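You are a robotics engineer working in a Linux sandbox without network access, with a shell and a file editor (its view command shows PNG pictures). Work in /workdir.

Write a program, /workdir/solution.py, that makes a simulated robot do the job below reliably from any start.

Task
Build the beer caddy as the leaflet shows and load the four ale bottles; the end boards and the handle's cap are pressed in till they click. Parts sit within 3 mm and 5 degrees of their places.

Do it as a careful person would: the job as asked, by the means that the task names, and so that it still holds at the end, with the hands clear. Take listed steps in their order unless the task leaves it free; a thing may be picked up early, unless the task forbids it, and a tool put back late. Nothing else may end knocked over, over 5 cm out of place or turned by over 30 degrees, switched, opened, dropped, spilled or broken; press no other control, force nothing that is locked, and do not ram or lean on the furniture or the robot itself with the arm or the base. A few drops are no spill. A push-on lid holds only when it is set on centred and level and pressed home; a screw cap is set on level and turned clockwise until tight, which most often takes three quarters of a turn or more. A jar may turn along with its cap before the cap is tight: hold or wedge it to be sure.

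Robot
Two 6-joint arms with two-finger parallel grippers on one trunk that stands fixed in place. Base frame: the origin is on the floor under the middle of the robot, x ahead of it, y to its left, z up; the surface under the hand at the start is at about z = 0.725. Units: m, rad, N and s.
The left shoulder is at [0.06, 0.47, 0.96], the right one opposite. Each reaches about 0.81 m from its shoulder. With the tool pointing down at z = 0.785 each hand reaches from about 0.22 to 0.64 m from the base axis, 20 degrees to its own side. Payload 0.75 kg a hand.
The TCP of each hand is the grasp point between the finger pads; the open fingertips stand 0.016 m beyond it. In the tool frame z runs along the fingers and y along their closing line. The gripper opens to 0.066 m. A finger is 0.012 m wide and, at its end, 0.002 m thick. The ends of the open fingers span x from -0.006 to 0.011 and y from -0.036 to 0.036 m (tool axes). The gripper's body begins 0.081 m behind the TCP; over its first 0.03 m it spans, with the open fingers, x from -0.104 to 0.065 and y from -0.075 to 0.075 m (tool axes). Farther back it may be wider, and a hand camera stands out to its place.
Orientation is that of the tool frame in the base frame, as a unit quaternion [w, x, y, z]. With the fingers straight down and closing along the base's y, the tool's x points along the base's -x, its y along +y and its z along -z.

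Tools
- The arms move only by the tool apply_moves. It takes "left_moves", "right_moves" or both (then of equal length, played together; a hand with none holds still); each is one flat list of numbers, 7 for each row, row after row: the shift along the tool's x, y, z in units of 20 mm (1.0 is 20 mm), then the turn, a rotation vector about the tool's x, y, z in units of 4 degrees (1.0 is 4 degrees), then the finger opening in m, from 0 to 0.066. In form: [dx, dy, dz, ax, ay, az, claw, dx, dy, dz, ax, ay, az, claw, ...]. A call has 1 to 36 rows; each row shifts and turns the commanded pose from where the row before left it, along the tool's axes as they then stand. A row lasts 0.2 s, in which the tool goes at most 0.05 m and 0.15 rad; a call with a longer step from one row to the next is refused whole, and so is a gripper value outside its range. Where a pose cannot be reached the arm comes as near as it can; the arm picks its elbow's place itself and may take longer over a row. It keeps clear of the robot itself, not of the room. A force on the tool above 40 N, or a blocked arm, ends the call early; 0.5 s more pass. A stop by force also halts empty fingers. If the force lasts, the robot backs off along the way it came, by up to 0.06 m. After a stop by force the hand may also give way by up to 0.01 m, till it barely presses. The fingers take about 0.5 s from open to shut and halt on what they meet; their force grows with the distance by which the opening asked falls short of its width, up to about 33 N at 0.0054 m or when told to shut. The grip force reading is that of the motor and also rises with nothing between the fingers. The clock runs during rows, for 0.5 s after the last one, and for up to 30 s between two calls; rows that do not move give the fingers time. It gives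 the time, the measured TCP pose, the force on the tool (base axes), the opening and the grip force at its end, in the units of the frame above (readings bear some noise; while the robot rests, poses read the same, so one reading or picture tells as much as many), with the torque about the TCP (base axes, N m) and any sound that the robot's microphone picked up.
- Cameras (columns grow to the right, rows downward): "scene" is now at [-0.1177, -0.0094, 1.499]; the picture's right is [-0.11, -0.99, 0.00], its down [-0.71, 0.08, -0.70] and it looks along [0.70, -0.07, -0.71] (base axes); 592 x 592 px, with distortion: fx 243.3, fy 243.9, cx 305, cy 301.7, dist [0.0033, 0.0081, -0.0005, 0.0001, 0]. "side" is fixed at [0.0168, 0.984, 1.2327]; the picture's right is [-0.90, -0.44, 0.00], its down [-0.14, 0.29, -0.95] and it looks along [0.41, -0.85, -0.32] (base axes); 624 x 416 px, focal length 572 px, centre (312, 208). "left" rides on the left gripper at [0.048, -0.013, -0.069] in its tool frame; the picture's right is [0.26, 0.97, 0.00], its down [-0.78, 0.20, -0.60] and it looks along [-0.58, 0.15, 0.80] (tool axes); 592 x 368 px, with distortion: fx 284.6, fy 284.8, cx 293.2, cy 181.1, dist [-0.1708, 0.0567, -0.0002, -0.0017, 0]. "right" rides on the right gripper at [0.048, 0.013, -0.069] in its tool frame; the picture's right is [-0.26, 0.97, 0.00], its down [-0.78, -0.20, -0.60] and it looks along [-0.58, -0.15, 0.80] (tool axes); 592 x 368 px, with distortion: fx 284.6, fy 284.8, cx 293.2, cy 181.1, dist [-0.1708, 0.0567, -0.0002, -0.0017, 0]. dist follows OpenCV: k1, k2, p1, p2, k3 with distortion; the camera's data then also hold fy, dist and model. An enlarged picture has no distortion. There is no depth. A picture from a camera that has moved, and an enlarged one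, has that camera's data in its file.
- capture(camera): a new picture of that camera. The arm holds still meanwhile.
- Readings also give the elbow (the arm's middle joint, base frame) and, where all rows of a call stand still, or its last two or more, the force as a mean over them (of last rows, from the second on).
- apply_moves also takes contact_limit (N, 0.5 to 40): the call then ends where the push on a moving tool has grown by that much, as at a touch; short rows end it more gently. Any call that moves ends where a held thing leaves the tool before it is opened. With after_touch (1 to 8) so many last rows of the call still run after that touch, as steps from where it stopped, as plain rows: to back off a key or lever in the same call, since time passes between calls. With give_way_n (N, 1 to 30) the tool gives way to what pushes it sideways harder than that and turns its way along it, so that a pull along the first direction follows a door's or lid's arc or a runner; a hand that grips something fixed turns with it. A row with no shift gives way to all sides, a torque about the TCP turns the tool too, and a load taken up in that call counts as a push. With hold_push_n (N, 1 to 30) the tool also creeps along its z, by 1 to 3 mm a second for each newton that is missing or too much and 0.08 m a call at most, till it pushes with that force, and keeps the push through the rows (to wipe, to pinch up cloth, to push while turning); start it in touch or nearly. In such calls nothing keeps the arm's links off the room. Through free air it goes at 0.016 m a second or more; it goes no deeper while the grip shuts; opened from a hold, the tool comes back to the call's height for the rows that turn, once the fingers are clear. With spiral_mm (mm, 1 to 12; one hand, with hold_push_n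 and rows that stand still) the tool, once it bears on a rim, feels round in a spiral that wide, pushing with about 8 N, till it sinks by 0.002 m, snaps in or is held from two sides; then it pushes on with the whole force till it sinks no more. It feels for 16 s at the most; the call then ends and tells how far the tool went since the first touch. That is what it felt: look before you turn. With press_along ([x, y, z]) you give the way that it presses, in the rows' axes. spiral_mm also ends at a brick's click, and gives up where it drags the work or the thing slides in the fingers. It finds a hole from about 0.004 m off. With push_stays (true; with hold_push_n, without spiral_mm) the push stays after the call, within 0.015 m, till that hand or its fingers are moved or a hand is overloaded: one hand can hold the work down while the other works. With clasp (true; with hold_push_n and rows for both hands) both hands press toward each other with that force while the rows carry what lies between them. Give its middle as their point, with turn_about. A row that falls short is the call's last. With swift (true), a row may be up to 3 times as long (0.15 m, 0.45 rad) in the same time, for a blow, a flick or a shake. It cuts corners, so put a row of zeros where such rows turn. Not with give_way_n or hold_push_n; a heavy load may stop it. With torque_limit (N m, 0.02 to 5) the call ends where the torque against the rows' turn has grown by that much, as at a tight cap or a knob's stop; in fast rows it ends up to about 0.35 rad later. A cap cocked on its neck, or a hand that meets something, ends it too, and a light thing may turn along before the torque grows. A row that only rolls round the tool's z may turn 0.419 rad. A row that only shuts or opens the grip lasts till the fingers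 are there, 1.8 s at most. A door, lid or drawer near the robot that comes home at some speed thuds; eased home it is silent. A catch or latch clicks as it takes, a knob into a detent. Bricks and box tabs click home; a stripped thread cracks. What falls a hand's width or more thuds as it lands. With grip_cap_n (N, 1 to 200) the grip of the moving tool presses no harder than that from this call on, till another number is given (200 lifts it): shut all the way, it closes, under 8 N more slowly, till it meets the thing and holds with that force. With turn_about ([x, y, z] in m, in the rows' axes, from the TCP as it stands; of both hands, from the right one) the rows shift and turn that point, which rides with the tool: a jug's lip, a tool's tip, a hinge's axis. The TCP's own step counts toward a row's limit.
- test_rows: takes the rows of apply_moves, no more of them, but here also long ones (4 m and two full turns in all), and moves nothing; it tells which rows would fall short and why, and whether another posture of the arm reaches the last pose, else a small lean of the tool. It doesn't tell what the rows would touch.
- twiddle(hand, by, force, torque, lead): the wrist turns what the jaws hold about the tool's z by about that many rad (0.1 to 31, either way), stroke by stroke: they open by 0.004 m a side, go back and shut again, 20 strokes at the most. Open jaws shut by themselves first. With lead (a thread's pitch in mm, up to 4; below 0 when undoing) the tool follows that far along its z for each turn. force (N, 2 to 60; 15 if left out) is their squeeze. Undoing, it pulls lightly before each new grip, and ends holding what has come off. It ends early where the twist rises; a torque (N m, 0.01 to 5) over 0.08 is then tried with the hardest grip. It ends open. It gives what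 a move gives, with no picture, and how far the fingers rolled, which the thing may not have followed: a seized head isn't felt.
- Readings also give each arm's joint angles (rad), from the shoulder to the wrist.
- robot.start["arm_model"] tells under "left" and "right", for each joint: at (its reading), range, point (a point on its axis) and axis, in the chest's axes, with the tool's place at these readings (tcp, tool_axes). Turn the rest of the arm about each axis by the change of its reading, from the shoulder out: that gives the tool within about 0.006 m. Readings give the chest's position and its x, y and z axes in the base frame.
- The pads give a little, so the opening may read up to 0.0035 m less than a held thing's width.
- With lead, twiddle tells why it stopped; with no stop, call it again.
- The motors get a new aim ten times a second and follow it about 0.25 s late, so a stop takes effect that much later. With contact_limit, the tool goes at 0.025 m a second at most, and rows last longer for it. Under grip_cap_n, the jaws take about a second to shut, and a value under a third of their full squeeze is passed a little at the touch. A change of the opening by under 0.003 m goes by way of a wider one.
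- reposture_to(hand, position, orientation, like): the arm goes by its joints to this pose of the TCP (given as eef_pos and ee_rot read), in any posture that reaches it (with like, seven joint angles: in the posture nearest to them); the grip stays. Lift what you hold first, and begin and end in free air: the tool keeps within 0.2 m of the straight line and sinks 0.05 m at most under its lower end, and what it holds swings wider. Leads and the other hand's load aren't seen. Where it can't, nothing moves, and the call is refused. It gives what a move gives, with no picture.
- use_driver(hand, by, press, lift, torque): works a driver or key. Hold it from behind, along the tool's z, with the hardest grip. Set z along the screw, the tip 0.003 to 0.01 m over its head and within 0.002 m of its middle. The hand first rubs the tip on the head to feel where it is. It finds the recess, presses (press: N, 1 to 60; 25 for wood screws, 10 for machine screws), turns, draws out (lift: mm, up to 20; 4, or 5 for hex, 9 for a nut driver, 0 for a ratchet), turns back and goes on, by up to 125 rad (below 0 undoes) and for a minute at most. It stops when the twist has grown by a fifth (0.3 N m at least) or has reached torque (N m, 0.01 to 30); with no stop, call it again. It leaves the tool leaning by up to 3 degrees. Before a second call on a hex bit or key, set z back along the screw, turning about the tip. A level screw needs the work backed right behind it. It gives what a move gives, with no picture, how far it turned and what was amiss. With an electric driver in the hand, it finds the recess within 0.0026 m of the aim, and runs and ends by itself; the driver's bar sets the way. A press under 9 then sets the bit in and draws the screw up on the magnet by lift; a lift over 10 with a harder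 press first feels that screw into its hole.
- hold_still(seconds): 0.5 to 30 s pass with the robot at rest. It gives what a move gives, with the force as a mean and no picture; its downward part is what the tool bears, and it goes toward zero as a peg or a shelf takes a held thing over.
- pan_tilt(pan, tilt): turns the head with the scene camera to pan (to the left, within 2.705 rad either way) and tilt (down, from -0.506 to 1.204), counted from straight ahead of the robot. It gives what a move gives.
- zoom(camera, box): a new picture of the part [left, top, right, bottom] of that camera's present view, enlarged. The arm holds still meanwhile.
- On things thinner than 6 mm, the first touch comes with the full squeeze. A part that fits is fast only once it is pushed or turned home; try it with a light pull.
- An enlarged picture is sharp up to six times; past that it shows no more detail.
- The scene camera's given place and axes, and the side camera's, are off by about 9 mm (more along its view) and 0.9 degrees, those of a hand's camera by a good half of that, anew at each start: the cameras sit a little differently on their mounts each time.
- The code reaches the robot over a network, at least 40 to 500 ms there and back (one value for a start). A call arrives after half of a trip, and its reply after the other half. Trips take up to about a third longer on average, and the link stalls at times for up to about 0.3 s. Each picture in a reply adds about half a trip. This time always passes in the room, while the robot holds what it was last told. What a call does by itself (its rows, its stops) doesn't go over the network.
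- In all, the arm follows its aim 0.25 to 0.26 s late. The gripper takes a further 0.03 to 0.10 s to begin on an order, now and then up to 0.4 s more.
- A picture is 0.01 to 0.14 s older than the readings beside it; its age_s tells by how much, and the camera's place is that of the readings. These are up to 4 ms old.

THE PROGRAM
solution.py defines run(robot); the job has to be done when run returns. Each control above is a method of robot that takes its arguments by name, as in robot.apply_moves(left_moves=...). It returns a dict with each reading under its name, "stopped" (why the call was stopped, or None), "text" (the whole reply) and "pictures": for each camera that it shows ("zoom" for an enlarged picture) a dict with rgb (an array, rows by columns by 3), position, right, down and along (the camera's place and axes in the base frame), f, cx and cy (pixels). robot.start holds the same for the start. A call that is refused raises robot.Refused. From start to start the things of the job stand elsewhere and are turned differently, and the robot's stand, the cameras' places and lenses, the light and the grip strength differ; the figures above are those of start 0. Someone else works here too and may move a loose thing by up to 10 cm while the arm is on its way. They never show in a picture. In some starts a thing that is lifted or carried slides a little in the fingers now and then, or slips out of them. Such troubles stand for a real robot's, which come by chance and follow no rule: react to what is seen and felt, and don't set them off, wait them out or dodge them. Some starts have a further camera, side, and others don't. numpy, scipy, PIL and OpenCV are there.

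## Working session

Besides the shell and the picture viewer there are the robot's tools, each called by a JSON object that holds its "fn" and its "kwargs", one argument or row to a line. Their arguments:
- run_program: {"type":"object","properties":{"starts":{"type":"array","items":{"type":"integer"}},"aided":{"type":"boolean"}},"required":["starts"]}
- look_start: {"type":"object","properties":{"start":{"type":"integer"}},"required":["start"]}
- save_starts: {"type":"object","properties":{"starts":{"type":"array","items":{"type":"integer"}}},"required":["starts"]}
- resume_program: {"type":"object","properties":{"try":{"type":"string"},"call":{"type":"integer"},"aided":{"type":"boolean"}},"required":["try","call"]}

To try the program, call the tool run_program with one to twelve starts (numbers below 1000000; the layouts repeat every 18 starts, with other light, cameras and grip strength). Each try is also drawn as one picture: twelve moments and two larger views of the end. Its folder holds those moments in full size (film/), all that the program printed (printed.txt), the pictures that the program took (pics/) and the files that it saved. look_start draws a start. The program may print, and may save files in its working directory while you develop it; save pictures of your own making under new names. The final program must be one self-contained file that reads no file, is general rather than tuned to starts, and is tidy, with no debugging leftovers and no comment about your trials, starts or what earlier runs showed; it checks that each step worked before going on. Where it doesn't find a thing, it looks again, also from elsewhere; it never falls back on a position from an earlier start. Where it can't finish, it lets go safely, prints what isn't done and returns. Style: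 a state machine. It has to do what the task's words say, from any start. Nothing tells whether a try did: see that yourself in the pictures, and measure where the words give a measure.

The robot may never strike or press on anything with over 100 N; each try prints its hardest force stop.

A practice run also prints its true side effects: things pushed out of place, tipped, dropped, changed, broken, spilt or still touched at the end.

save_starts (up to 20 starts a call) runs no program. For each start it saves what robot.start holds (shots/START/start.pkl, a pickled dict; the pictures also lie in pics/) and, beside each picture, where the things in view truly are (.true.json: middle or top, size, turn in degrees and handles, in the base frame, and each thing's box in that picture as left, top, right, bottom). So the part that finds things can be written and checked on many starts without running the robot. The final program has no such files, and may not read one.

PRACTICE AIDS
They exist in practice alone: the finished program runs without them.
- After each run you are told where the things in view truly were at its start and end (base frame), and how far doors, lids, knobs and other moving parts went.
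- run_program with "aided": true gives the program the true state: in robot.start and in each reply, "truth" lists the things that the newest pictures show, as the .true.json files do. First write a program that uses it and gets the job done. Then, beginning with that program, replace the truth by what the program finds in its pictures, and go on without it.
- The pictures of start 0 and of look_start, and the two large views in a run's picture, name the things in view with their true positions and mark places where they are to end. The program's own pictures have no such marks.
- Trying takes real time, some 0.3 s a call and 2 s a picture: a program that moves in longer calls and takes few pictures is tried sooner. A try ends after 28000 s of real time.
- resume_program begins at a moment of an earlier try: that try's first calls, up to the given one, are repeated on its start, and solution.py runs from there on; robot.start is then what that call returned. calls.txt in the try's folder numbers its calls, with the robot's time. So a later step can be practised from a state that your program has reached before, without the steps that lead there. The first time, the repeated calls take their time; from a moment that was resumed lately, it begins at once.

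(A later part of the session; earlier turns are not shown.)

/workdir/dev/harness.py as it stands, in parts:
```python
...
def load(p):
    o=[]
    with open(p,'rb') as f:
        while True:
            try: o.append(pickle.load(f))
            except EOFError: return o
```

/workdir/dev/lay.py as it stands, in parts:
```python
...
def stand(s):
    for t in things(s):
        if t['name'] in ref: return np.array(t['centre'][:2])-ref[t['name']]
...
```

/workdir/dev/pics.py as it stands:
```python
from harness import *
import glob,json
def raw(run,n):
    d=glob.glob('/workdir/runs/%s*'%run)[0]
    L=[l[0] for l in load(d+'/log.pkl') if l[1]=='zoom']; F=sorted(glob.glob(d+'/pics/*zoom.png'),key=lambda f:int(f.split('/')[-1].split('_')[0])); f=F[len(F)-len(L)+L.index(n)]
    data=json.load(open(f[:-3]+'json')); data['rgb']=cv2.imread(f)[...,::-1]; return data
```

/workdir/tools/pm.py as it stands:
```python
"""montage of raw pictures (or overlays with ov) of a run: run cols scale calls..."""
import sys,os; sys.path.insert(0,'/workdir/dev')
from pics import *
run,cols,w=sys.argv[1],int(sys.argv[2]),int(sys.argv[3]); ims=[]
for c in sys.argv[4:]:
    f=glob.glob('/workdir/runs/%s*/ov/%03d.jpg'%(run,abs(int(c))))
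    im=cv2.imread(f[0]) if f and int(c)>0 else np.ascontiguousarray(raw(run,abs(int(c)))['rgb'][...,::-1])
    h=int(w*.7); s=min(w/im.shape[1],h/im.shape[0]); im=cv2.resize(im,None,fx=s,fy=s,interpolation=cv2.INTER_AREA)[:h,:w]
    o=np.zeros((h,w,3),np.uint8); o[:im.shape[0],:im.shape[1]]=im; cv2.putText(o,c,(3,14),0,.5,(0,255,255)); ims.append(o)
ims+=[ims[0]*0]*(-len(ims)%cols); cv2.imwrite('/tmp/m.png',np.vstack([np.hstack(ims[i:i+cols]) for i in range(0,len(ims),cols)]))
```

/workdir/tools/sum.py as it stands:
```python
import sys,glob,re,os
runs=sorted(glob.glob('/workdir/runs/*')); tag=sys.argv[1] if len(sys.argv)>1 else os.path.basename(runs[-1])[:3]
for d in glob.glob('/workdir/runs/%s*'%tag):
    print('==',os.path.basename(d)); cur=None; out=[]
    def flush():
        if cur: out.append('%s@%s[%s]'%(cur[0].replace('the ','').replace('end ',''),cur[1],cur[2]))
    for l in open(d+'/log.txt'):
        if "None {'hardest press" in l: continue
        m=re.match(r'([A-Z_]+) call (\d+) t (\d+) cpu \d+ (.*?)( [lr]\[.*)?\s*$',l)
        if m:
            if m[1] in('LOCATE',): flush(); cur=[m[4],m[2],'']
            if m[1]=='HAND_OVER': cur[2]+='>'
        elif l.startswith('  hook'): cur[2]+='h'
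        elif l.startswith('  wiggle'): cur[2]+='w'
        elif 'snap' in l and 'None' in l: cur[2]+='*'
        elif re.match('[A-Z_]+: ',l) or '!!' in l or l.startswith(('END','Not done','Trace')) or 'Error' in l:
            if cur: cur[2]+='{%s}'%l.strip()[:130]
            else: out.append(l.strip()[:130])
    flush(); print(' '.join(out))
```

{"fn": "run_program", "kwargs": {
  "starts": [126,127,128,130,132,133,135,136],
  "aided": true
}}

```text
start 126: the program ran to its end; ended at 1418 s after 608 calls; force stops 0; side effects: none; picture: runs/048_start126/film.png
truly, at the start (base frame, m): caddy base middle [0.505, -0.047, 0.736], turned -89.0 degrees; caddy slat middle [0.455, 0.195, 0.753], turned -89.0 degrees; caddy slat middle [0.5, 0.195, 0.753], turned -89.0 degrees; caddy handle middle [0.4, 0.189, 0.751], turned 1.0 degrees; ale bottle middle [0.435, -0.204, 0.828], turned -90.0 degrees; ale bottle middle [0.455, -0.314, 0.828], turned -164.0 degrees; ale bottle middle [0.539, -0.199, 0.828], turned -94.0 degrees; ale bottle middle [0.583, -0.294, 0.828], turned -174.0 degrees; caddy end board middle [0.547, 0.196, 0.837], turned 1.0 degrees; caddy end board middle [0.597, 0.197, 0.837], turned 1.0 degrees; handle end cap middle [0.367, -0.261, 0.734], turned 41.0 degrees; parts rack middle [0.495, 0.195, 0.745], turned -89.0 degrees; mill hopper middle [0.44, -0.425, 0.752], turned -90.0 degrees; mill spindle middle [0.565, -0.43, 0.791], turned -90.0 degrees; whole butter stick middle [0.39, 0.4, 0.747], turned -90.0 degrees; mill drawer middle [0.428, -0.52, 0.746], turned -90.0 degrees
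truly, at the end (base frame, m): caddy base middle [0.41, -0.026, 0.736], turned -90.0 degrees; caddy slat middle [0.489, -0.026, 0.807], turned -90.0 degrees; caddy slat middle [0.331, -0.027, 0.807], turned -90.0 degrees; caddy handle middle [0.41, -0.026, 0.918], turned 0.0 degrees; ale bottle middle [0.449, 0.008, 0.836], turned -60.0 degrees; ale bottle middle [0.45, -0.061, 0.836], turned -119.0 degrees; ale bottle middle [0.367, 0.008, 0.836], turned -64.0 degrees; ale bottle middle [0.368, -0.063, 0.836], turned -159.0 degrees; caddy end board middle [0.41, -0.108, 0.838], turned -90.0 degrees; caddy end board middle [0.409, 0.056, 0.838], turned 91.0 degrees; handle end cap middle [0.41, -0.126, 0.918], turned 0.0 degrees; whole butter stick middle [0.39, 0.4, 0.747], turned -90.0 degrees; mill hopper middle [0.44, -0.425, 0.752], turned -90.0 degrees; butter board middle [0.39, 0.445, 0.728], turned -90.0 degrees; mill drawer middle [0.428, -0.52, 0.746], turned -90.0 degrees; half butter stick middle [0.39, 0.522, 0.747], turned -90.0 degrees
DONE 11

start 127: the program ran to its end; ended at 1807 s after 716 calls; force stops 0; side effects: none; picture: runs/048_start127/film.png
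truly, at the start (base frame, m): caddy base middle [0.474, -0.083, 0.736], turned -90.0 degrees; caddy slat middle [0.383, 0.156, 0.753], turned -88.0 degrees; caddy slat middle [0.428, 0.157, 0.753], turned -88.0 degrees; caddy handle middle [0.328, 0.148, 0.751], turned 2.0 degrees; ale bottle middle [0.353, -0.252, 0.828], turned -178.0 degrees; ale bottle middle [0.358, -0.348, 0.828], turned -57.0 degrees; ale bottle middle [0.529, -0.279, 0.828], turned -72.0 degrees; ale bottle middle [0.482, -0.371, 0.828], turned 110.0 degrees; caddy end board middle [0.475, 0.158, 0.837], turned 2.0 degrees; caddy end board middle [0.525, 0.16, 0.837], turned 2.0 degrees; handle end cap middle [0.316, -0.079, 0.734], turned -142.0 degrees; parts rack middle [0.423, 0.157, 0.745], turned -88.0 degrees; mill hopper middle [0.39, -0.475, 0.752], turned -90.0 degrees; steel mixing bowl middle [0.75, -0.27, 1.112], turned 90.0 degrees; whole butter stick middle [0.34, 0.35, 0.747], turned -90.0 degrees; mill spindle middle [0.515, -0.48, 0.791], turned -90.0 degrees
truly, at the end (base frame, m): caddy base middle [0.357, -0.068, 0.736], turned -91.0 degrees; caddy slat middle [0.435, -0.069, 0.807], turned -91.0 degrees; caddy slat middle [0.277, -0.067, 0.807], turned -91.0 degrees; caddy handle middle [0.357, -0.068, 0.918], turned -1.0 degrees; ale bottle middle [0.315, -0.032, 0.836], turned -134.0 degrees; ale bottle middle [0.397, -0.035, 0.836], turned 18.0 degrees; ale bottle middle [0.315, -0.104, 0.836], turned -28.0 degrees; ale bottle middle [0.396, -0.105, 0.836], turned 127.0 degrees; caddy end board middle [0.356, -0.15, 0.838], turned -91.0 degrees; caddy end board middle [0.357, 0.014, 0.838], turned 89.0 degrees; handle end cap middle [0.355, -0.168, 0.918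], turned -1.0 degrees; whole butter stick middle [0.34, 0.35, 0.747], turned -90.0 degrees; mill hopper middle [0.39, -0.475, 0.752], turned -90.0 degrees; half butter stick middle [0.34, 0.472, 0.747], turned -90.0 degrees; butter board middle [0.34, 0.395, 0.728], turned -90.0 degrees; microwave dish middle [0.44, 0.395, 0.748], turned -90.0 degrees
DONE 11

start 128: the program ran to its end; ended at 1295 s after 568 calls; force stops 0; side effects: none; picture: runs/048_start128/film.png
truly, at the start (base frame, m): caddy base middle [0.514, -0.049, 0.736], turned -91.0 degrees; caddy slat middle [0.424, 0.2, 0.753], turned -89.0 degrees; caddy slat middle [0.469, 0.2, 0.753], turned -89.0 degrees; caddy handle middle [0.369, 0.193, 0.751], turned 1.0 degrees; ale bottle middle [0.475, -0.204, 0.828], turned -102.0 degrees; ale bottle middle [0.454, -0.312, 0.828], turned 155.0 degrees; ale bottle middle [0.354, -0.067, 0.828], turned 25.0 degrees; ale bottle middle [0.555, -0.315, 0.828], turned -117.0 degrees; caddy end board middle [0.516, 0.201, 0.837], turned 1.0 degrees; caddy end board middle [0.566, 0.202, 0.837], turned 1.0 degrees; handle end cap middle [0.379, -0.216, 0.734], turned 154.0 degrees; parts rack middle [0.464, 0.2, 0.745], turned -89.0 degrees; whole butter stick middle [0.39, 0.4, 0.747], turned -90.0 degrees; mill hopper middle [0.44, -0.425, 0.752], turned -90.0 degrees; butter board middle [0.39, 0.445, 0.728], turned -90.0 degrees; mill spindle middle [0.565, -0.43, 0.791], turned -90.0 degrees
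truly, at the end (base frame, m): caddy base middle [0.405, -0.019, 0.736], turned -90.0 degrees; caddy slat middle [0.484, -0.019, 0.807], turned -90.0 degrees; caddy slat middle [0.326, -0.019, 0.807], turned -90.0 degrees; caddy handle middle [0.405, -0.018, 0.918], turned 0.0 degrees; ale bottle middle [0.447, 0.017, 0.836], turned -56.0 degrees; ale bottle middle [0.445, -0.055, 0.836], turned -160.0 degrees; ale bottle middle [0.364, -0.056, 0.836], turned -5.0 degrees; ale bottle middle [0.363, 0.016, 0.836], turned -57.0 degrees; caddy end board middle [0.405, -0.101, 0.838], turned -90.0 degrees; caddy end board middle [0.405, 0.063, 0.838], turned 90.0 degrees; handle end cap middle [0.405, -0.119, 0.918], turned 0.0 degrees; whole butter stick middle [0.39, 0.4, 0.747], turned -90.0 degrees; mill hopper middle [0.44, -0.425, 0.752], turned -90.0 degrees; butter board middle [0.39, 0.445, 0.728], turned -90.0 degrees; half butter stick middle [0.39, 0.522, 0.747], turned -90.0 degrees; mill drawer middle [0.428, -0.52, 0.746], turned -90.0 degrees
DONE 11

start 130: the program ran to its end; ended at 625 s after 241 calls; force stops 5, the hardest at 48 N; side effects: none; picture: runs/048_start130/film.png
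truly, at the start (base frame, m): caddy base middle [0.413, 0.104, 0.736], turned -92.0 degrees; caddy slat middle [0.345, 0.343, 0.753], turned -88.0 degrees; caddy slat middle [0.39, 0.344, 0.753], turned -88.0 degrees; caddy handle middle [0.29, 0.336, 0.751], turned 2.0 degrees; ale bottle middle [0.364, -0.076, 0.828], turned -69.0 degrees; ale bottle middle [0.449, -0.171, 0.828], turned 153.0 degrees; ale bottle middle [0.459, -0.063, 0.828], turned -98.0 degrees; ale bottle middle [0.253, -0.228, 0.828], turned -80.0 degrees; caddy end board middle [0.437, 0.346, 0.837], turned 2.0 degrees; caddy end board middle [0.486, 0.347, 0.837], turned 2.0 degrees; handle end cap middle [0.268, -0.051, 0.734], turned -147.0 degrees; parts rack middle [0.385, 0.344, 0.745], turned -88.0 degrees; leaflet middle [0.631, 0.147, 0.83], turned -89.0 degrees; egg middle [0.657, 0.498, 1.076], turned 17.0 degrees; side plate middle [0.665, 0.5, 1.06], turned 90.0 degrees; mill hopper middle [0.34, -0.275, 0.752], turned -90.0 degrees
truly, at the end (base frame, m): caddy base middle [0.353, 0.096, 0.736], turned -90.0 degrees; caddy slat middle [0.345, 0.343, 0.753], turned -88.0 degrees; caddy slat middle [0.39, 0.344, 0.753], turned -88.0 degrees; caddy handle middle [0.29, 0.336, 0.751], turned 2.0 degrees; ale bottle middle [0.364, -0.076, 0.828], turned -69.0 degrees; ale bottle middle [0.449, -0.171, 0.828], turned 153.0 degrees; ale bottle middle [0.526, -0.089, 0.828], turned -96.0 degrees; ale bottle middle [0.253, -0.228, 0.828], turned -80.0 degrees; caddy end board middle [0.353, 0.014, 0.838], turned -89.0 degrees; caddy end board middle [0.487, 0.347, 0.837], turned 2.0 degrees; handle end cap middle [0.271, -0.13, 0.734], turned -151.0 degrees; egg middle [0.657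, 0.498, 1.076], turned 17.0 degrees; side plate middle [0.665, 0.5, 1.06], turned 90.0 degrees; parts rack middle [0.385, 0.344, 0.745], turned -88.0 degrees; leaflet middle [0.631, 0.147, 0.83], turned -89.0 degrees; mill drawer middle [0.328, -0.37, 0.746], turned -90.0 degrees
RECOVER 2

start 132: the program ran to its end; ended at 1321 s after 591 calls; force stops 0; side effects: none; picture: runs/048_start132/film.png
truly, at the start (base frame, m): caddy base middle [0.471, -0.029, 0.736], turned -94.0 degrees; caddy slat middle [0.39, 0.202, 0.753], turned -90.0 degrees; caddy slat middle [0.435, 0.202, 0.753], turned -90.0 degrees; caddy handle middle [0.335, 0.196, 0.751], turned 0.0 degrees; ale bottle middle [0.296, -0.005, 0.828], turned -19.0 degrees; ale bottle middle [0.313, -0.107, 0.828], turned 57.0 degrees; ale bottle middle [0.467, -0.211, 0.828], turned -100.0 degrees; ale bottle middle [0.418, -0.332, 0.828], turned 149.0 degrees; caddy end board middle [0.482, 0.203, 0.837], turned 0.0 degrees; caddy end board middle [0.532, 0.203, 0.837], turned 0.0 degrees; handle end cap middle [0.364, -0.226, 0.734], turned 75.0 degrees; parts rack middle [0.43, 0.202, 0.745], turned -90.0 degrees; whole butter stick middle [0.34, 0.4, 0.747], turned -90.0 degrees; butter board middle [0.34, 0.445, 0.728], turned -90.0 degrees; microwave dish middle [0.44, 0.445, 0.748], turned -90.0 degrees; mill hopper middle [0.39, -0.425, 0.752], turned -90.0 degrees
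truly, at the end (base frame, m): caddy base middle [0.363, -0.018, 0.736], turned -90.0 degrees; caddy slat middle [0.442, -0.018, 0.807], turned -90.0 degrees; caddy slat middle [0.284, -0.019, 0.807], turned -90.0 degrees; caddy handle middle [0.363, -0.017, 0.918], turned 0.0 degrees; ale bottle middle [0.321, -0.055, 0.836], turned -34.0 degrees; ale bottle middle [0.321, 0.018, 0.836], turned 72.0 degrees; ale bottle middle [0.402, -0.053, 0.836], turned -100.0 degrees; ale bottle middle [0.403, 0.017, 0.836], turned -123.0 degrees; caddy end board middle [0.363, -0.1, 0.838], turned 90.0 degrees; caddy end board middle [0.363, 0.064, 0.838], turned 90.0 degrees; handle end cap middle [0.363, -0.118, 0.918], turned 0.0 degrees; whole butter stick middle [0.34, 0.4, 0.747], turned -90.0 degrees; mill hopper middle [0.39, -0.425, 0.752], turned -90.0 degrees; mill spindle middle [0.515, -0.43, 0.791], turned -90.0 degrees; butter board middle [0.34, 0.445, 0.728], turned -90.0 degrees; microwave dish middle [0.44, 0.445, 0.748], turned -90.0 degrees
DONE 11

start 133: the program ran to its end; ended at 1262 s after 548 calls; force stops 0; side effects: caddy knob on the floor; picture: runs/048_start133/film.png
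truly, at the start (base frame, m): caddy base middle [0.513, -0.034, 0.736], turned -91.0 degrees; caddy slat middle [0.458, 0.198, 0.753], turned -89.0 degrees; caddy slat middle [0.503, 0.198, 0.753], turned -89.0 degrees; caddy handle middle [0.403, 0.191, 0.751], turned 1.0 degrees; ale bottle middle [0.391, -0.219, 0.828], turned 72.0 degrees; ale bottle middle [0.479, -0.319, 0.828], turned -75.0 degrees; ale bottle middle [0.549, -0.206, 0.828], turned 41.0 degrees; ale bottle middle [0.599, -0.333, 0.828], turned -80.0 degrees; caddy end board middle [0.55, 0.199, 0.837], turned 1.0 degrees; caddy end board middle [0.6, 0.2, 0.837], turned 1.0 degrees; handle end cap middle [0.472, -0.182, 0.734], turned 79.0 degrees; parts rack middle [0.498, 0.198, 0.745], turned -89.0 degrees; whole butter stick middle [0.39, 0.4, 0.747], turned -90.0 degrees; butter board middle [0.39, 0.445, 0.728], turned -90.0 degrees; mill hopper middle [0.44, -0.425, 0.752], turned -90.0 degrees; microwave dish middle [0.49, 0.445, 0.748], turned -90.0 degrees
truly, at the end (base frame, m): caddy base middle [0.41, -0.019, 0.736], turned -91.0 degrees; caddy slat middle [0.488, -0.02, 0.807], turned -91.0 degrees; caddy slat middle [0.33, -0.018, 0.807], turned -91.0 degrees; caddy handle middle [0.41, -0.019, 0.918], turned -1.0 degrees; ale bottle middle [0.594, -0.114, 0.828], turned 117.0 degrees; ale bottle middle [0.411, -0.278, 0.828], turned -76.0 degrees; ale bottle middle [0.362, -0.2, 0.828], turned 56.0 degrees; ale bottle middle [0.599, -0.333, 0.828], turned -80.0 degrees; caddy end board middle [0.408, -0.101, 0.838], turned -91.0 degrees; caddy end board middle [0.411, 0.063, 0.838], turned 89.0 degrees; handle end cap middle [0.15, -0.197, 0.015], turned 6.0 degrees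; mill spindle middle [0.565, -0.43, 0.791], turned -90.0 degrees; mill hopper middle [0.44, -0.425, 0.752], turned -90.0 degrees; spindle rest middle [0.565, -0.43, 0.733], turned -90.0 degrees; whole butter stick middle [0.39, 0.4, 0.747], turned -90.0 degrees; mill drawer middle [0.428, -0.52, 0.746], turned -90.0 degrees
RECOVER 6

start 135: the program ran to its end; ended at 1218 s after 577 calls; force stops 0; side effects: none; picture: runs/048_start135/film.png
truly, at the start (base frame, m): caddy base middle [0.432, 0.051, 0.736], turned 0.0 degrees; caddy slat middle [0.397, 0.3, 0.753], turned -90.0 degrees; caddy slat middle [0.442, 0.3, 0.753], turned -90.0 degrees; caddy handle middle [0.342, 0.295, 0.751], turned 0.0 degrees; ale bottle middle [0.394, -0.127, 0.828], turned -68.0 degrees; ale bottle middle [0.383, -0.216, 0.828], turned -173.0 degrees; ale bottle middle [0.522, -0.099, 0.828], turned -67.0 degrees; ale bottle middle [0.539, -0.215, 0.828], turned -75.0 degrees; caddy end board middle [0.489, 0.3, 0.837], turned 0.0 degrees; caddy end board middle [0.539, 0.3, 0.837], turned 0.0 degrees; handle end cap middle [0.314, -0.174, 0.734], turned -6.0 degrees; parts rack middle [0.437, 0.3, 0.745], turned -90.0 degrees; mill hopper middle [0.39, -0.325, 0.752], turned -90.0 degrees; leaflet middle [0.659, 0.07, 0.83], turned -90.0 degrees; mill spindle middle [0.515, -0.33, 0.791], turned -90.0 degrees
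truly, at the end (base frame, m): caddy base middle [0.361, 0.05, 0.736], turned -90.0 degrees; caddy slat middle [0.441, 0.051, 0.807], turned -90.0 degrees; caddy slat middle [0.283, 0.05, 0.807], turned -90.0 degrees; caddy handle middle [0.362, 0.052, 0.918], turned 0.0 degrees; ale bottle middle [0.403, 0.085, 0.836], turned -8.0 degrees; ale bottle middle [0.402, 0.014, 0.836], turned -113.0 degrees; ale bottle middle [0.32, 0.085, 0.836], turned -38.0 degrees; ale bottle middle [0.32, 0.015, 0.836], turned -46.0 degrees; caddy end board middle [0.361, -0.032, 0.838], turned -90.0 degrees; caddy end board middle [0.361, 0.132, 0.838], turned 90.0 degrees; handle end cap middle [0.362, -0.048, 0.918], turned 180.0 degrees; mill hopper middle [0.39, -0.325, 0.752], turned -90.0 degrees; mill drawer middle [0.378, -0.42, 0.746], turned -90.0 degrees; mill spindle middle [0.515, -0.33, 0.791], turned -90.0 degrees; whole butter stick middle [0.34, 0.5, 0.747], turned -90.0 degrees; parts rack middle [0.437, 0.3, 0.745], turned -90.0 degrees
DONE 11

start 136: the program ran to its end; ended at 1308 s after 626 calls; force stops 0; side effects: none; picture: runs/048_start136/film.png
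truly, at the start (base frame, m): caddy base middle [0.471, 0.022, 0.736], turned -88.0 degrees; caddy slat middle [0.385, 0.242, 0.753], turned -88.0 degrees; caddy slat middle [0.43, 0.243, 0.753], turned -88.0 degrees; caddy handle middle [0.33, 0.235, 0.751], turned 2.0 degrees; ale bottle middle [0.319, -0.082, 0.828], turned -7.0 degrees; ale bottle middle [0.428, -0.273, 0.828], turned 172.0 degrees; ale bottle middle [0.394, -0.167, 0.828], turned 179.0 degrees; ale bottle middle [0.494, -0.139, 0.828], turned -176.0 degrees; caddy end board middle [0.477, 0.244, 0.837], turned 2.0 degrees; caddy end board middle [0.527, 0.246, 0.837], turned 2.0 degrees; handle end cap middle [0.321, -0.244, 0.734], turned -6.0 degrees; parts rack middle [0.425, 0.243, 0.745], turned -88.0 degrees; egg middle [0.707, 0.398, 1.076], turned 17.0 degrees; side plate middle [0.715, 0.4, 1.06], turned 90.0 degrees; whole butter stick middle [0.34, 0.45, 0.747], turned -90.0 degrees; mill hopper middle [0.39, -0.375, 0.752], turned -90.0 degrees
truly, at the end (base frame, m): caddy base middle [0.359, 0.013, 0.736], turned -90.0 degrees; caddy slat middle [0.438, 0.013, 0.807], turned -90.0 degrees; caddy slat middle [0.279, 0.013, 0.807], turned -90.0 degrees; caddy handle middle [0.359, 0.014, 0.918], turned 0.0 degrees; ale bottle middle [0.317, -0.024, 0.836], turned -7.0 degrees; ale bottle middle [0.4, -0.023, 0.836], turned -142.0 degrees; ale bottle middle [0.4, 0.047, 0.836], turned -138.0 degrees; ale bottle middle [0.318, 0.046, 0.836], turned -115.0 degrees; caddy end board middle [0.359, -0.069, 0.838], turned 90.0 degrees; caddy end board middle [0.359, 0.095, 0.838], turned 90.0 degrees; handle end cap middle [0.359, -0.086, 0.918], turned 0.0 degrees; mill hopper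 middle [0.39, -0.375, 0.752], turned -90.0 degrees; whole butter stick middle [0.34, 0.45, 0.747], turned -90.0 degrees; mill spindle middle [0.515, -0.38, 0.791], turned -90.0 degrees; mill drawer middle [0.378, -0.47, 0.746], turned -90.0 degrees; microwave dish middle [0.44, 0.495, 0.748], turned -90.0 degrees
DONE 11
```

```bash
cd /workdir && python3 tools/sum.py 2>&1 | cut -c1-900 | sed 's/the commanded pose is now the measured one//g'; grep -v -E "put |no plan|take" /tmp/m5.txt | cut -c1-150
```

```text
== 048_start126
base@70[] right board@92[>h*] left board@157[hw*] back slat@196[w] front slat@250[www] handle@302[hh] handle's cap@366[h*] back left bottle@409[wwh] back right bottle@463[h] front left bottle@509[hw] front right bottle@557[h{END DONE call 608 t 1418 cpu 82 finished 11}]
== 048_start133
base@58[{GRASP: the base is no longer seen where it was}] base@75[] right board@97[>h*] left board@147[h*] back slat@185[>w] front slat@253[] handle@303[hh] handle's cap@369[] aside bottle@373[] handle's cap@394[{!! call 413 t 941.4 stopped in row 13 (right hand): the held thing left the tool;  {'hea}{FIT: stopped in row 13 (right hand): the held thing left the tool; }{PLAN: there is no way to move the cap}{PLAN: there is no way to move the cap}] aside bottle@441[] handle's cap@461[] aside bottle@466[] handle's cap@490[] aside bottle@495[] handle's cap@516[{PLAN: there is no way to move the cap}{RECOVER: a cap isn't found}{END RECOVER call 548 t 1262 cpu 73 finished 6}]
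== 048_start127
aside cap@74[] base@95[] right board@122[>hwwh*] left board@192[h*] back slat@231[>] front slat@292[ww] handle@340[hh] handle's cap@404[] aside bottle@409[] handle's cap@430[] aside bottle@434[] handle's cap@455[] aside bottle@459[] handle's cap@480[h*] back left bottle@518[h] back right bottle@573[h] front left bottle@619[h] front right bottle@665[h{END DONE call 716 t 1807 cpu 93 finished 11}]
== 048_start132
aside bottle@56[] aside bottle@81[] base@102[] right board@125[h*] left board@167[h*] back slat@206[wwww] front slat@260[] handle@298[hh] handle's cap@362[h*] back left bottle@398[h] back right bottle@446[h] front left bottle@492[h] front right bottle@539[h{END DONE call 591 t 1321 cpu 76 finished 11}]
== 048_start130
aside bottle@56[{CHECK: the bottle doesn't sit in its place}] aside cap@84[{GRASP: the cap is no longer seen where it was}] base@104[] right board@125[h*] left board@158[{!! call 178 t 437.2 stopped in row 6 (left hand): the force on the tool passed its limit at 45 N (the readings are from after the }{GRASP: stopped in row 6 (left hand): the force on the tool passed its limit at 45 N (the readings are from after the stop); the co}{!! call 195 t 492.3 stopped in row 7 (left hand): the force on the tool passed its limit at 45 N (the readings are from after the }{GRASP: stopped in row 7 (left hand): the force on the tool passed its limit at 45 N (the readings are from after the stop); the co}] left board@199[{!! call 213 t 543.1 stopped in row 10 (left hand): the force on the tool passed its limit at 48 N (the readings are from after the}{GRASP: stopped in row 10 (left hand): the force on t
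== 048_start135
base@56[] right board@85[hw*] left board@120[h*] back slat@154[www] front slat@204[] handle@242[hh] handle's cap@304[] aside bottle@309[] handle's cap@329[h*] back left bottle@368[>h] back right bottle@431[h] front left bottle@479[h] front right bottle@526[h{END DONE call 577 t 1218 cpu 71 finished 11}]
== 048_start128
aside bottle@58[] base@80[] right board@105[>h*] left board@155[h*] back slat@193[{PLAN: there is no way to move the slat}w] front slat@243[] handle@284[hh] handle's cap@345[h*] back left bottle@382[h] back right bottle@428[h] front left bottle@474[h] front right bottle@519[h{END DONE call 568 t 1295 cpu 75 finished 11}]
== 048_start136
aside bottle@62[] aside bottle@82[] base@103[{GRASP: the base is no longer seen where it was}] base@123[] right board@145[h*] left board@185[h*] back slat@221[ww] front slat@267[w] handle@307[hh] handle's cap@378[] aside bottle@382[] handle's cap@401[h*] back left bottle@436[h] back right bottle@480[wwh] front left bottle@534[h] front right bottle@578[h{END DONE call 626 t 1308 cpu 78 finished 11}]
6_start108/state_396.pkl tip 90 room [ 145. -433.   30.] caddy [  50. -210.   19.] z [ 0.6 -0.8 -0. ] 0s
6_start108/state_538.pkl tip 90 room [ 193. -468.   30.] caddy [ 100. -243.   19.] z [-0.6 -0.8 -0. ] 0s
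7_start111/state_553.pkl tip 90 room [  62. -461.   30.] caddy [ -36. -216.   19.] z [0.5 0.9 0. ] 0s
7_start124/state_571.pkl tip 90 room [  56. -467.   30.] caddy [ -40. -218.   19.] z [ 0.8  0.6 -0. ] 0s
7_start124/state_685.pkl tip 90 room [  69. -455.   32.] caddy [ -27. -205.   21.] z [-0.4 -0.9  0. ] 0s
6_start108/state_538.pkl tip 90 room [ 227. -405.   32.] caddy [ 133. -181.   21.] z [-0.9 -0.5 -0. ] 0s
6_start119/state_623.pkl tip 90 room [  57. -542.   30.] caddy [ -41. -285.   19.] z [ 1.  0. -0.] 0s
bottle [(0, 'GRASP0', 32), (90, 'FAIL', 7), (90, 'HOIST0', 1)]
```

```bash
cd /workdir && awk '/LOCATE call 158/,/call 199/' runs/048_start130/log.txt | cut -c1-200 | head -60; echo; awk '/GRASP call 39[0-9]/,/call 441/' runs/048_start133/log.txt | cut -c1-200 | head -70
```

```text
LOCATE call 158 t 373 cpu 21 the left end board 
      see 159 scene cap ok 0.88/107/z1 moved 1.0 mm 0.0 deg
      see 159 scene bottle ok 0.66/183/z2 0.69/183/z1 0.69/183/z1 moved 1.7 mm 0.1 deg
      see 159 scene bottle ok 0.83/122/z2 moved 1.2 mm 0.0 deg
      see 159 scene bottle NO 0.30/36/z2 0.40/33/z1 0.47/37/z2 moved 0.0 mm 0.0 deg
      see 159 scene bottle ok 0.63/178/z1 0.67/179/z1 0.66/179/z0 moved 1.1 mm 0.0 deg
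      see 160 side bottle ok 0.89/98/z0 moved 0.3 mm 0.0 deg
      see 163 left board ok 0.93/347/z1 moved 1.5 mm 0.1 deg
PLAN call 163 t 386 cpu 22 the left end board 
GRASP call 163 t 386 cpu 22 the left end board l[  3   0 160] z[ 0.  0. -1.][0.2 0.4 1.6 0.1 1.1 1.9]
      see 169 left board ok 0.85/113/z3 moved 3.4 mm 1.0 deg
      see 173 left board ok 0.89/112/z1 moved 1.0 mm 0.2 deg
      see 177 left board ok 0.91/117/z1 moved 0.5 mm 0.2 deg
   !! call 178 t 437.2 stopped in row 6 (left hand): the force on the tool passed its limit at 45 N (the readings are from after the stop); the commanded pose is now the measured one {'stopped in row 
GRASP: stopped in row 6 (left hand): the force on the tool passed its limit at 45 N (the readings are from after the stop); the commanded pose is now the measured one
RECOVER call 178 t 437 cpu 22 the left end board 
      see 180 left board ok 0.77/340/z3 0.89/339/z2 moved 4.3 mm 1.3 deg
      see 182 left base ok 0.96/383/z2 moved 0.7 mm 0.1 deg
  seated? [133.7 169.1   0.4   0.    0.1 -88.3]
PLAN call 182 t 448 cpu 23 the left end board 
GRASP call 182 t 448 cpu 23 the left end board l[  3   0 160] z[-0.  0. -1.][0.2 0.4 1.6 0.1 1.1 1.9]
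      see 186 left board ok 0.90/116/z2 moved 3.0 mm 0.6 deg
      see 190 left board ok 0.87/114/z2 moved 1.3 mm 0.7 deg
      see 194 left board ok 0.89/117/z1 moved 0.8 mm 0.3 deg
   !! call 195 t 492.3 stopped in row 7 (left hand): the force on the tool passed its limit at 45 N (the readings are from after the stop); the commanded pose is now the measured one {'stopped in row 
GRASP: stopped in row 7 (left hand): the force on the tool passed its limit at 45 N (the readings are from after the stop); the commanded pose is now the measured one
RECOVER call 195 t 492 cpu 24 the left end board 
      see 197 left board ok 0.87/321/z3 moved 3.9 mm 1.2 deg
      see 199 left base ok 0.98/287/z1 moved 0.4 mm 0.1 deg
  seated? [132.5 169.1  -0.9   0.1   0.3 -88.2]
CHOOSE call 199 t 502 cpu 24 the left end board 

GRASP call 398 t 896 cpu 48 the handle's cap r[ 0  1 20] z[ 0.1  0.1 -1. ][ 0.6  0.7  1.6 -0.   0.7  0.2]
      see 402 right cap ok 0.80/104/z1 moved 0.6 mm 0.1 deg
  grip right 404 0 -> 28.8
      see 406 right cap ok 0.88/92/z1 moved 0.5 mm 0.2 deg
PLAN call 406 t 918 cpu 49 the handle's cap 
CARRY call 406 t 918 cpu 49 the handle's cap 
FIT call 408 t 932 cpu 50 the handle's cap 
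      see 410 left base ok 0.94/699/z1 moved 0.7 mm 0.1 deg
      see 410 left cap ok 0.91/85/z1 moved 0.9 mm 0.1 deg
      see 411 right base ok 0.89/517/z2 moved 0.3 mm 0.2 deg
      see 411 right cap ok 0.77/91/z2 moved 0.6 mm 0.3 deg
      see 412 scene base ok 0.89/840/z2 moved 0.6 mm 0.2 deg
      see 412 scene cap ok 0.91/20/z1 moved 0.1 mm 0.0 deg
  watch 412 off [ -1.8 -39.9   3. ] rot [ 0.1 -0.4  0. ] doubt [0.1 0.2 0.2] caddy [412.3  -3.4] -0.2
   !! call 413 t 941.4 stopped in row 13 (right hand): the held thing left the tool; the commanded pose is now the measured one {'heard': 'thud, thud, thud', 'stopped in row 13 (right hand)': 'the hel
FIT: stopped in row 13 (right hand): the held thing left the tool; the commanded pose is now the measured one
RECOVER call 413 t 941 cpu 50 the handle's cap 
  grip right 414 0.048 -> 47.9
      see 418 right cap NO 0.51/106/z4 0.48/107/z4 0.52/107/z3 moved 0.0 mm 0.0 deg
      see 420 right cap ok 0.73/74/z6 0.69/76/z5 0.66/80/z4 moved 47.0 mm 14.5 deg
      see 422 right base ok 0.90/1253/z2 moved 0.2 mm 0.1 deg
  seated? [20.6 26.4 -8.  -2.6  7.6 -0.2]
PLAN call 422 t 966 cpu 51 the handle's cap 
PLAN: there is no way to move the cap
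RECOVER call 422 t 966 cpu 51 the handle's cap 
      see 424 right cap NO 0.21/94/z4 0.21/94/z3 0.28/107/z4 moved 0.0 mm 0.0 deg
      see 426 right cap NO 0.23/101/z4 0.29/103/z2 0.39/107/z2 moved 0.0 mm 0.0 deg
   spot 428 right cap False
   spot 430 right cap False
      see 433 right cap ok 0.55/37/z3 0.62/37/z1 0.55/36/z2 moved 2.0 mm 0.3 deg
   spot 433 right cap [493. -84.]
      see 435 right cap ok 0.66/24/z1 0.74/22/z0 0.00/12/z2 moved 0.9 mm 0.4 deg
      see 437 right base ok 0.95/1152/z1 moved 0.2 mm 0.1 deg
  seated? [-81.3 177.3 -12.7 -32.8   1.1   4.5]
PLAN call 437 t 997 cpu 56 the handle's cap 
PLAN: there is no way to move the cap
RECOVER call 437 t 997 cpu 56 the handle's cap 
      see 439 right cap ok 0.67/28/z0 0.69/28/z0 0.64/31/z0 moved 0.3 mm 0.1 deg
      see 441 right base ok 0.93/1009/z1 moved 0.3 mm 0.1 deg
  seated? [-81.5 177.3 -12.4 -32.8   1.2   4.5]
PLAN call 441 t 1009 cpu 57 the handle's cap 
```

```bash
cd /workdir/dev && cat slide2.py | head -30; python3 slide2.py 045 046 047 048 2>&1 | cut -c1-220 | head -50; python3 - <<'EOF'
import sys; sys.path.insert(0,'/workdir/dev')
from harness import *
for n,name,k,r in load('/workdir/runs/048_start130/log.pkl'):
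    if 164<=n<=179 and name=='apply_moves': print(n,r['left_eef_pos'],r['left_ft_force'],r['left_wrist_torque'],r['left_joint angles'],r['left_elbow'])
    if n==178: print(r['text'][:900])
EOF
```

```text
from harness import *
import glob
for d in sum([sorted(glob.glob('/workdir/runs/%s*'%t)) for t in sys.argv[1:]],[]):
    L={l[0]:l for l in load(d+'/log.pkl')}; print(d[-8:])
    sts=re.findall(r"^([A-Z_]+) call (\d+) t \d+ cpu \d+ (.*)$",open(d+'/log.txt').read(),re.M)
    for i,(st,n,title) in enumerate(sts):
        if 'bottle' in title and st=='CARRY' and 'aside' not in title:
            J=pickle.load(open(d+'/state_%s.pkl'%n,'rb')); T=J.transfer; a=T.arm; g=inv(T.part.T)
            m=next(int(x[1]) for x in sts[i:] if x[0] in('RELEASE','RECOVER')); out=''; new=True; w0=None
            for c in range(int(n)-1,m+1):
                r=L[c][3]
                if L[c][1]=='apply_moves': a.note(r); new=True; w0=w0 or a.width
                elif new:
                    P=apply(a.tool.world(),(.0027,0,.005)); t=[t for t in r.get('truth') or [] if 'bottle' in t['name'] and norm(t['centre'][:2]-P[:2])<.03]
                    if t: out+=' %.0f'%((P[2]-t[0]['centre'][2])*1e3+103); new=False
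            print('  %s %2.0f° w %.1f>%.1f'%(a.side[0],np.arccos(-g[2,2])/DEG,w0*1e3,a.width*1e3),out)
start100
  r 42° w 26.5>26.5  197 198 199 199 199 198 198
  r 30° w 26.5>26.6  200 207 206 206 206 206 206
  r 51° w 26.6>26.5  201 202 202 202 202 203 202
  r 50° w 26.5>0.0  202
  r 49° w 26.6>25.0  186 186 186 185 186 185 192
start102
  r 40° w 26.6>26.6  200 199 200 199 199 199 200
  r 19° w 26.6>26.7  200 200 200 200 199 200 200
  r 51° w 26.6>26.5  184 184 185 185 185 184 185
  r 50° w 26.6>0.0  184
  r 41° w 27.2>27.2  184 184 184 184 184 184 184
start103
  r 30° w 26.7>26.7  199 199 200 200 199 199 199 198 199 200 200
  r 20° w 26.7>26.7  199 200 199 199 200 200 200
  r 49° w 26.7>26.7  201 201 201 201 201 200 201
  r 50° w 26.4>0.0  201
  r 48° w 23.5>23.2  181 182 182 182 181 182 182
_start99
  r 60° w 26.7>26.7  199 200 200 199 199 200 199 200 200 200
  r 39° w 26.7>26.7  198 198 199 197 198 198 198
  r 51° w 26.7>26.7  183 185 184 184 184 184 184 184 184 184
  r 48° w 26.7>0.0  183
  r 51° w 26.7>26.4  183 184 185 184 184 185 184 185 185
start106
start107
  r 42° w 26.5>26.5  200 199 200 199 199 200 200 200
  r 19° w 26.5>26.5  200 201 200 200 201 201 201
  r 50° w 26.5>26.5  200 200 201 200 201 200 205
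  r 51° w 26.5>26.5  200 200 200 201 201 200 200 200 200 200 200 200
start108
  r 49° w 26.7>26.7  199 203 209 210 210 210 210 210
  r 31° w 26.7>26.7  199 199 199 199 200 199 199
  r 50° w 26.7>26.7  201 205 205 205 205 205 205 204
  r 50° w 26.7>26.7  199 199 199 200 199 199 199
start119
  l 21° w 26.7>26.7  198 197 197 197 197 197 197 197
  r 41° w 26.7>26.7  201 201 200 200 200 200 200 203
  r 50° w 26.5>0.0  203
  r 59° w 26.5>26.5  199 200 199 199 200 199 199 199 199
  r 50° w 26.2>26.2  185 186 186 185 186 185 186
start111
  r 41° w 26.5>26.5  198 198 198 199 199 198 198
  r 30° w 26.5>26.5  198 198 197 197 198 198 197
  r 40° w 26.2>26.2  185 185 186 185 186 185 185
  r 50° w 26.5>26.5  185 185 186 186 186 185 185
start113
  r 41° w 26.6>26.6  200 200 200 200 200 200 200
  r 29° w 26.6>26.6  202 201 202 202 201 202 202 202
  r 49° w 26.6>26.6  185 185 185 184 185 185 186
164 [0.4839, 0.3541, 0.9818] [-2.7, 0.3, -1.5] [0.02, -0.02, 0.01] [0.225, 0.276, 0.0, 1.468, 0.094, 1.375, 1.765] [0.1951, 0.4389, 1.232]
165 [0.4854, 0.3522, 0.9784] [-1.6, 1.3, -1.2] [0.0, -0.02, -0.03] [0.234, 0.286, 0.0, 1.464, 0.082, 1.372, 1.855] [0.1981, 0.4368, 1.231]
166 [0.4875, 0.3496, 0.9774] [0.9, -0.7, 2.5] [0.12, -0.13, -0.01] [0.237, 0.293, 0.0, 1.457, 0.086, 1.367, 1.861] [0.2001, 0.436, 1.2303]
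167 [0.4873, 0.3489, 0.9775] [1.6, -0.5, 3.0] [0.0, -0.27, 0.11] [0.239, 0.293, 0.0, 1.457, 0.084, 1.367, 1.864] [0.199, 0.436, 1.2299]
168 [0.4842, 0.3492, 0.9758] [-3.8, 0.9, 0.5] [-0.14, -0.36, 0.1] [0.241, 0.293, 0.0, 1.464, 0.082, 1.374, 1.866] [0.199, 0.436, 1.2299]
170 [0.4839, 0.3489, 0.9757] [-7.9, 3.0, 3.2] [-0.26, -0.86, 0.21] [0.248, 0.297, 0.0, 1.457, 0.072, 1.382, 1.883] [0.2002, 0.435, 1.23]
171 [0.484, 0.3487, 0.9756] [-9.5, 3.3, 4.5] [-0.26, -0.97, 0.14] [0.248, 0.297, 0.0, 1.459, 0.072, 1.381, 1.883] [0.2002, 0.435, 1.23]
172 [0.484, 0.3484, 0.9756] [-12.1, 3.6, 5.2] [-0.36, -1.27, 0.2] [0.248, 0.297, 0.0, 1.456, 0.073, 1.384, 1.881] [0.2, 0.435, 1.2291]
174 [0.4844, 0.3484, 0.9753] [-17.4, 5.8, 6.9] [-0.45, -1.93, 0.21] [0.248, 0.298, 0.0, 1.457, 0.07, 1.381, 1.883] [0.2, 0.4341, 1.2291]
175 [0.4846, 0.3484, 0.9751] [-17.0, 5.5, 8.3] [-0.41, -1.87, 0.19] [0.25, 0.297, 0.0, 1.459, 0.068, 1.375, 1.885] [0.2, 0.4343, 1.23]
176 [0.4848, 0.348, 0.9749] [-16.9, 5.4, 9.5] [-0.45, -2.0, 0.3] [0.25, 0.297, 0.0, 1.461, 0.068, 1.374, 1.887] [0.2, 0.4343, 1.23]
178 [0.4856, 0.348, 0.9744] [-4.3, 0.0, 2.5] [-0.02, -0.54, -0.03] [0.25, 0.288, 0.0, 1.475, 0.068, 1.351, 1.887] [0.1979, 0.4349, 1.2311]
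time_s: 437.2
left_eef_pos: [0.4856, 0.348, 0.9744]
left_ee_rot: [0.022, 0.734, -0.678, 0.028]
left_ft_force: [-4.3, 0.0, 2.5]
left_wrist_torque: [-0.02, -0.54, -0.03]
left_gripper_width: 0.0284
left_grasp_force: 0.0
left_joint angles: [0.25, 0.288, 0.0, 1.475, 0.068, 1.351, 1.887]
left_elbow: [0.1979, 0.4349, 1.2311]
right_eef_pos: [0.3513, -0.3876, 1.0601]
right_ee_rot: [0.112, -0.217, 0.968, 0.065]
right_ft_force: [0.4, -0.7, -0.8]
right_wrist_torque: [-0.01, -0.05, -0.01]
right_gripper_width: 0.0656
right_grasp_force: 0.1
right_joint angles: [0.187, -0.333, 0.0, 1.937, 0.141, 1.319, -0.276]
right_elbow: [0.0191, -0.4781, 1.263]
left joints allow a turn about the tool's z of: [4.887, -1.047]
chest position: [-0.0003, -0.0001, 0.96]
chest axes: [[1.0, -0.0001, 0.0002], [0.0001, 1.0, 0.0], [-0.0002, 0.0, 1.0]]
head pan, tilt: [0.098, 1.066]
stops so far: 1, the hardest at 45 N
stopped i
179 [0.4526, 0.3753, 0.9962] [1.0, 0.2, -0.5] [0.01, 0.05, 0.05] [-0.026, -0.068, 0.0, 2.026, 0.745, 0.89, 1.047] [0.0991, 0.4709, 1.2631]
```

View /workdir/runs/048_start130/film.png

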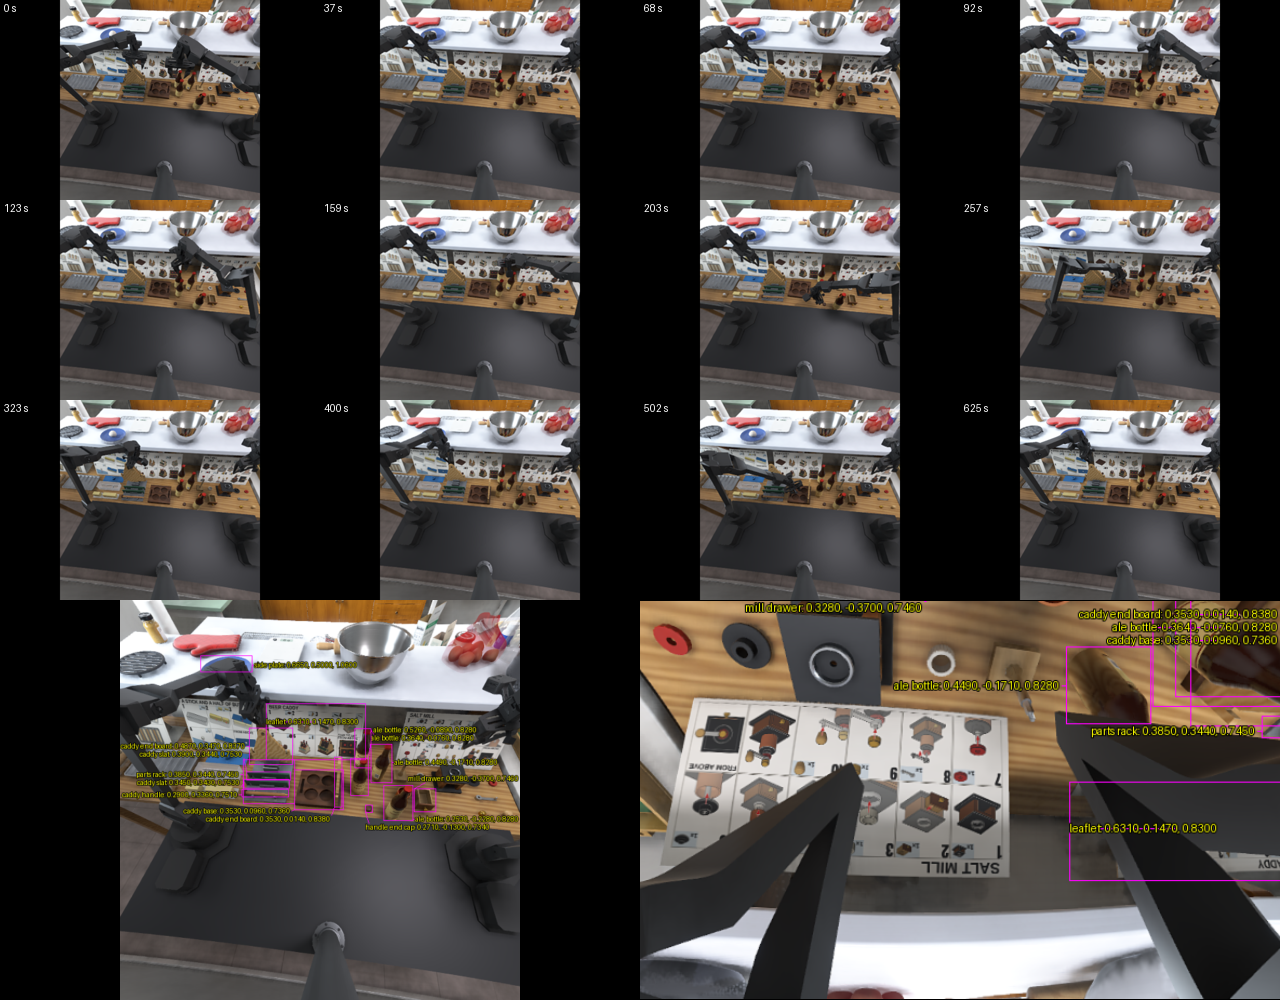

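```bash
cd /workdir && grep -n brink runs/048_start130/log.txt; cat > dev/a_.py <<'EOF'
from off import *
import glob
for d in sorted(glob.glob('/workdir/runs/04[1-8]_*')):
    f=sorted(glob.glob(d+'/state_*.pkl'),key=lambda f:int(f.split('_')[-1][:-4]))[-1]
    try: J=pickle.load(open(f,'rb'))
    except Exception as e: continue
    s=int(d.split('start')[1].split('_')[0]); print(s,s%18,'%.0f/%.0f'%(J.scene.room[0,3]*1e3,310+lay.stand(s%18)[0]*1e3),end='; ')
EOF
cd dev; python3 a_.py
```

```text
20:      see 34 left brink ok 0.87/133/z1 moved 0.4 mm 0.1 deg
21:   spot 34 left brink [213. 180.] [208,156,96]0.98 [208,132,96]0.98 [208,96,95]0.98
22:      see 36 left brink ok 0.06/133/z0 0.06/133/z0 0.82/133/z7 moved 42.8 mm 0.3 deg
62 8 255/260; 70 16 315/310; 74 2 322/310; 83 11 302/310; 76 4 229/210; 79 7 314/310; 86 14 358/360; 87 15 304/310; 75 3 264/260; 77 5 263/260; 81 9 266/260; 84 12 279/260; 90 0 308/310; 93 3 275/260; 95 5 277/260; 96 6 264/260; 100 10 267/260; 102 12 274/260; 103 13 299/310; 99 9 262/260; 106 16 306/310; 107 17 222/210; 108 0 307/310; 119 11 305/310; 111 3 271/260; 113 5 271/260; 122 14 354/360; 124 16 313/310; 126 0 315/310; 127 1 262/260; 128 2 303/310; 130 4 255/210; 132 6 261/260; 133 7 315/310; 135 9 265/260; 136 10 258/260; 
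```

```bash
cd /workdir && python3 tools/pm.py 048_start130 2 560 34 36
```

```text
(no output)
```

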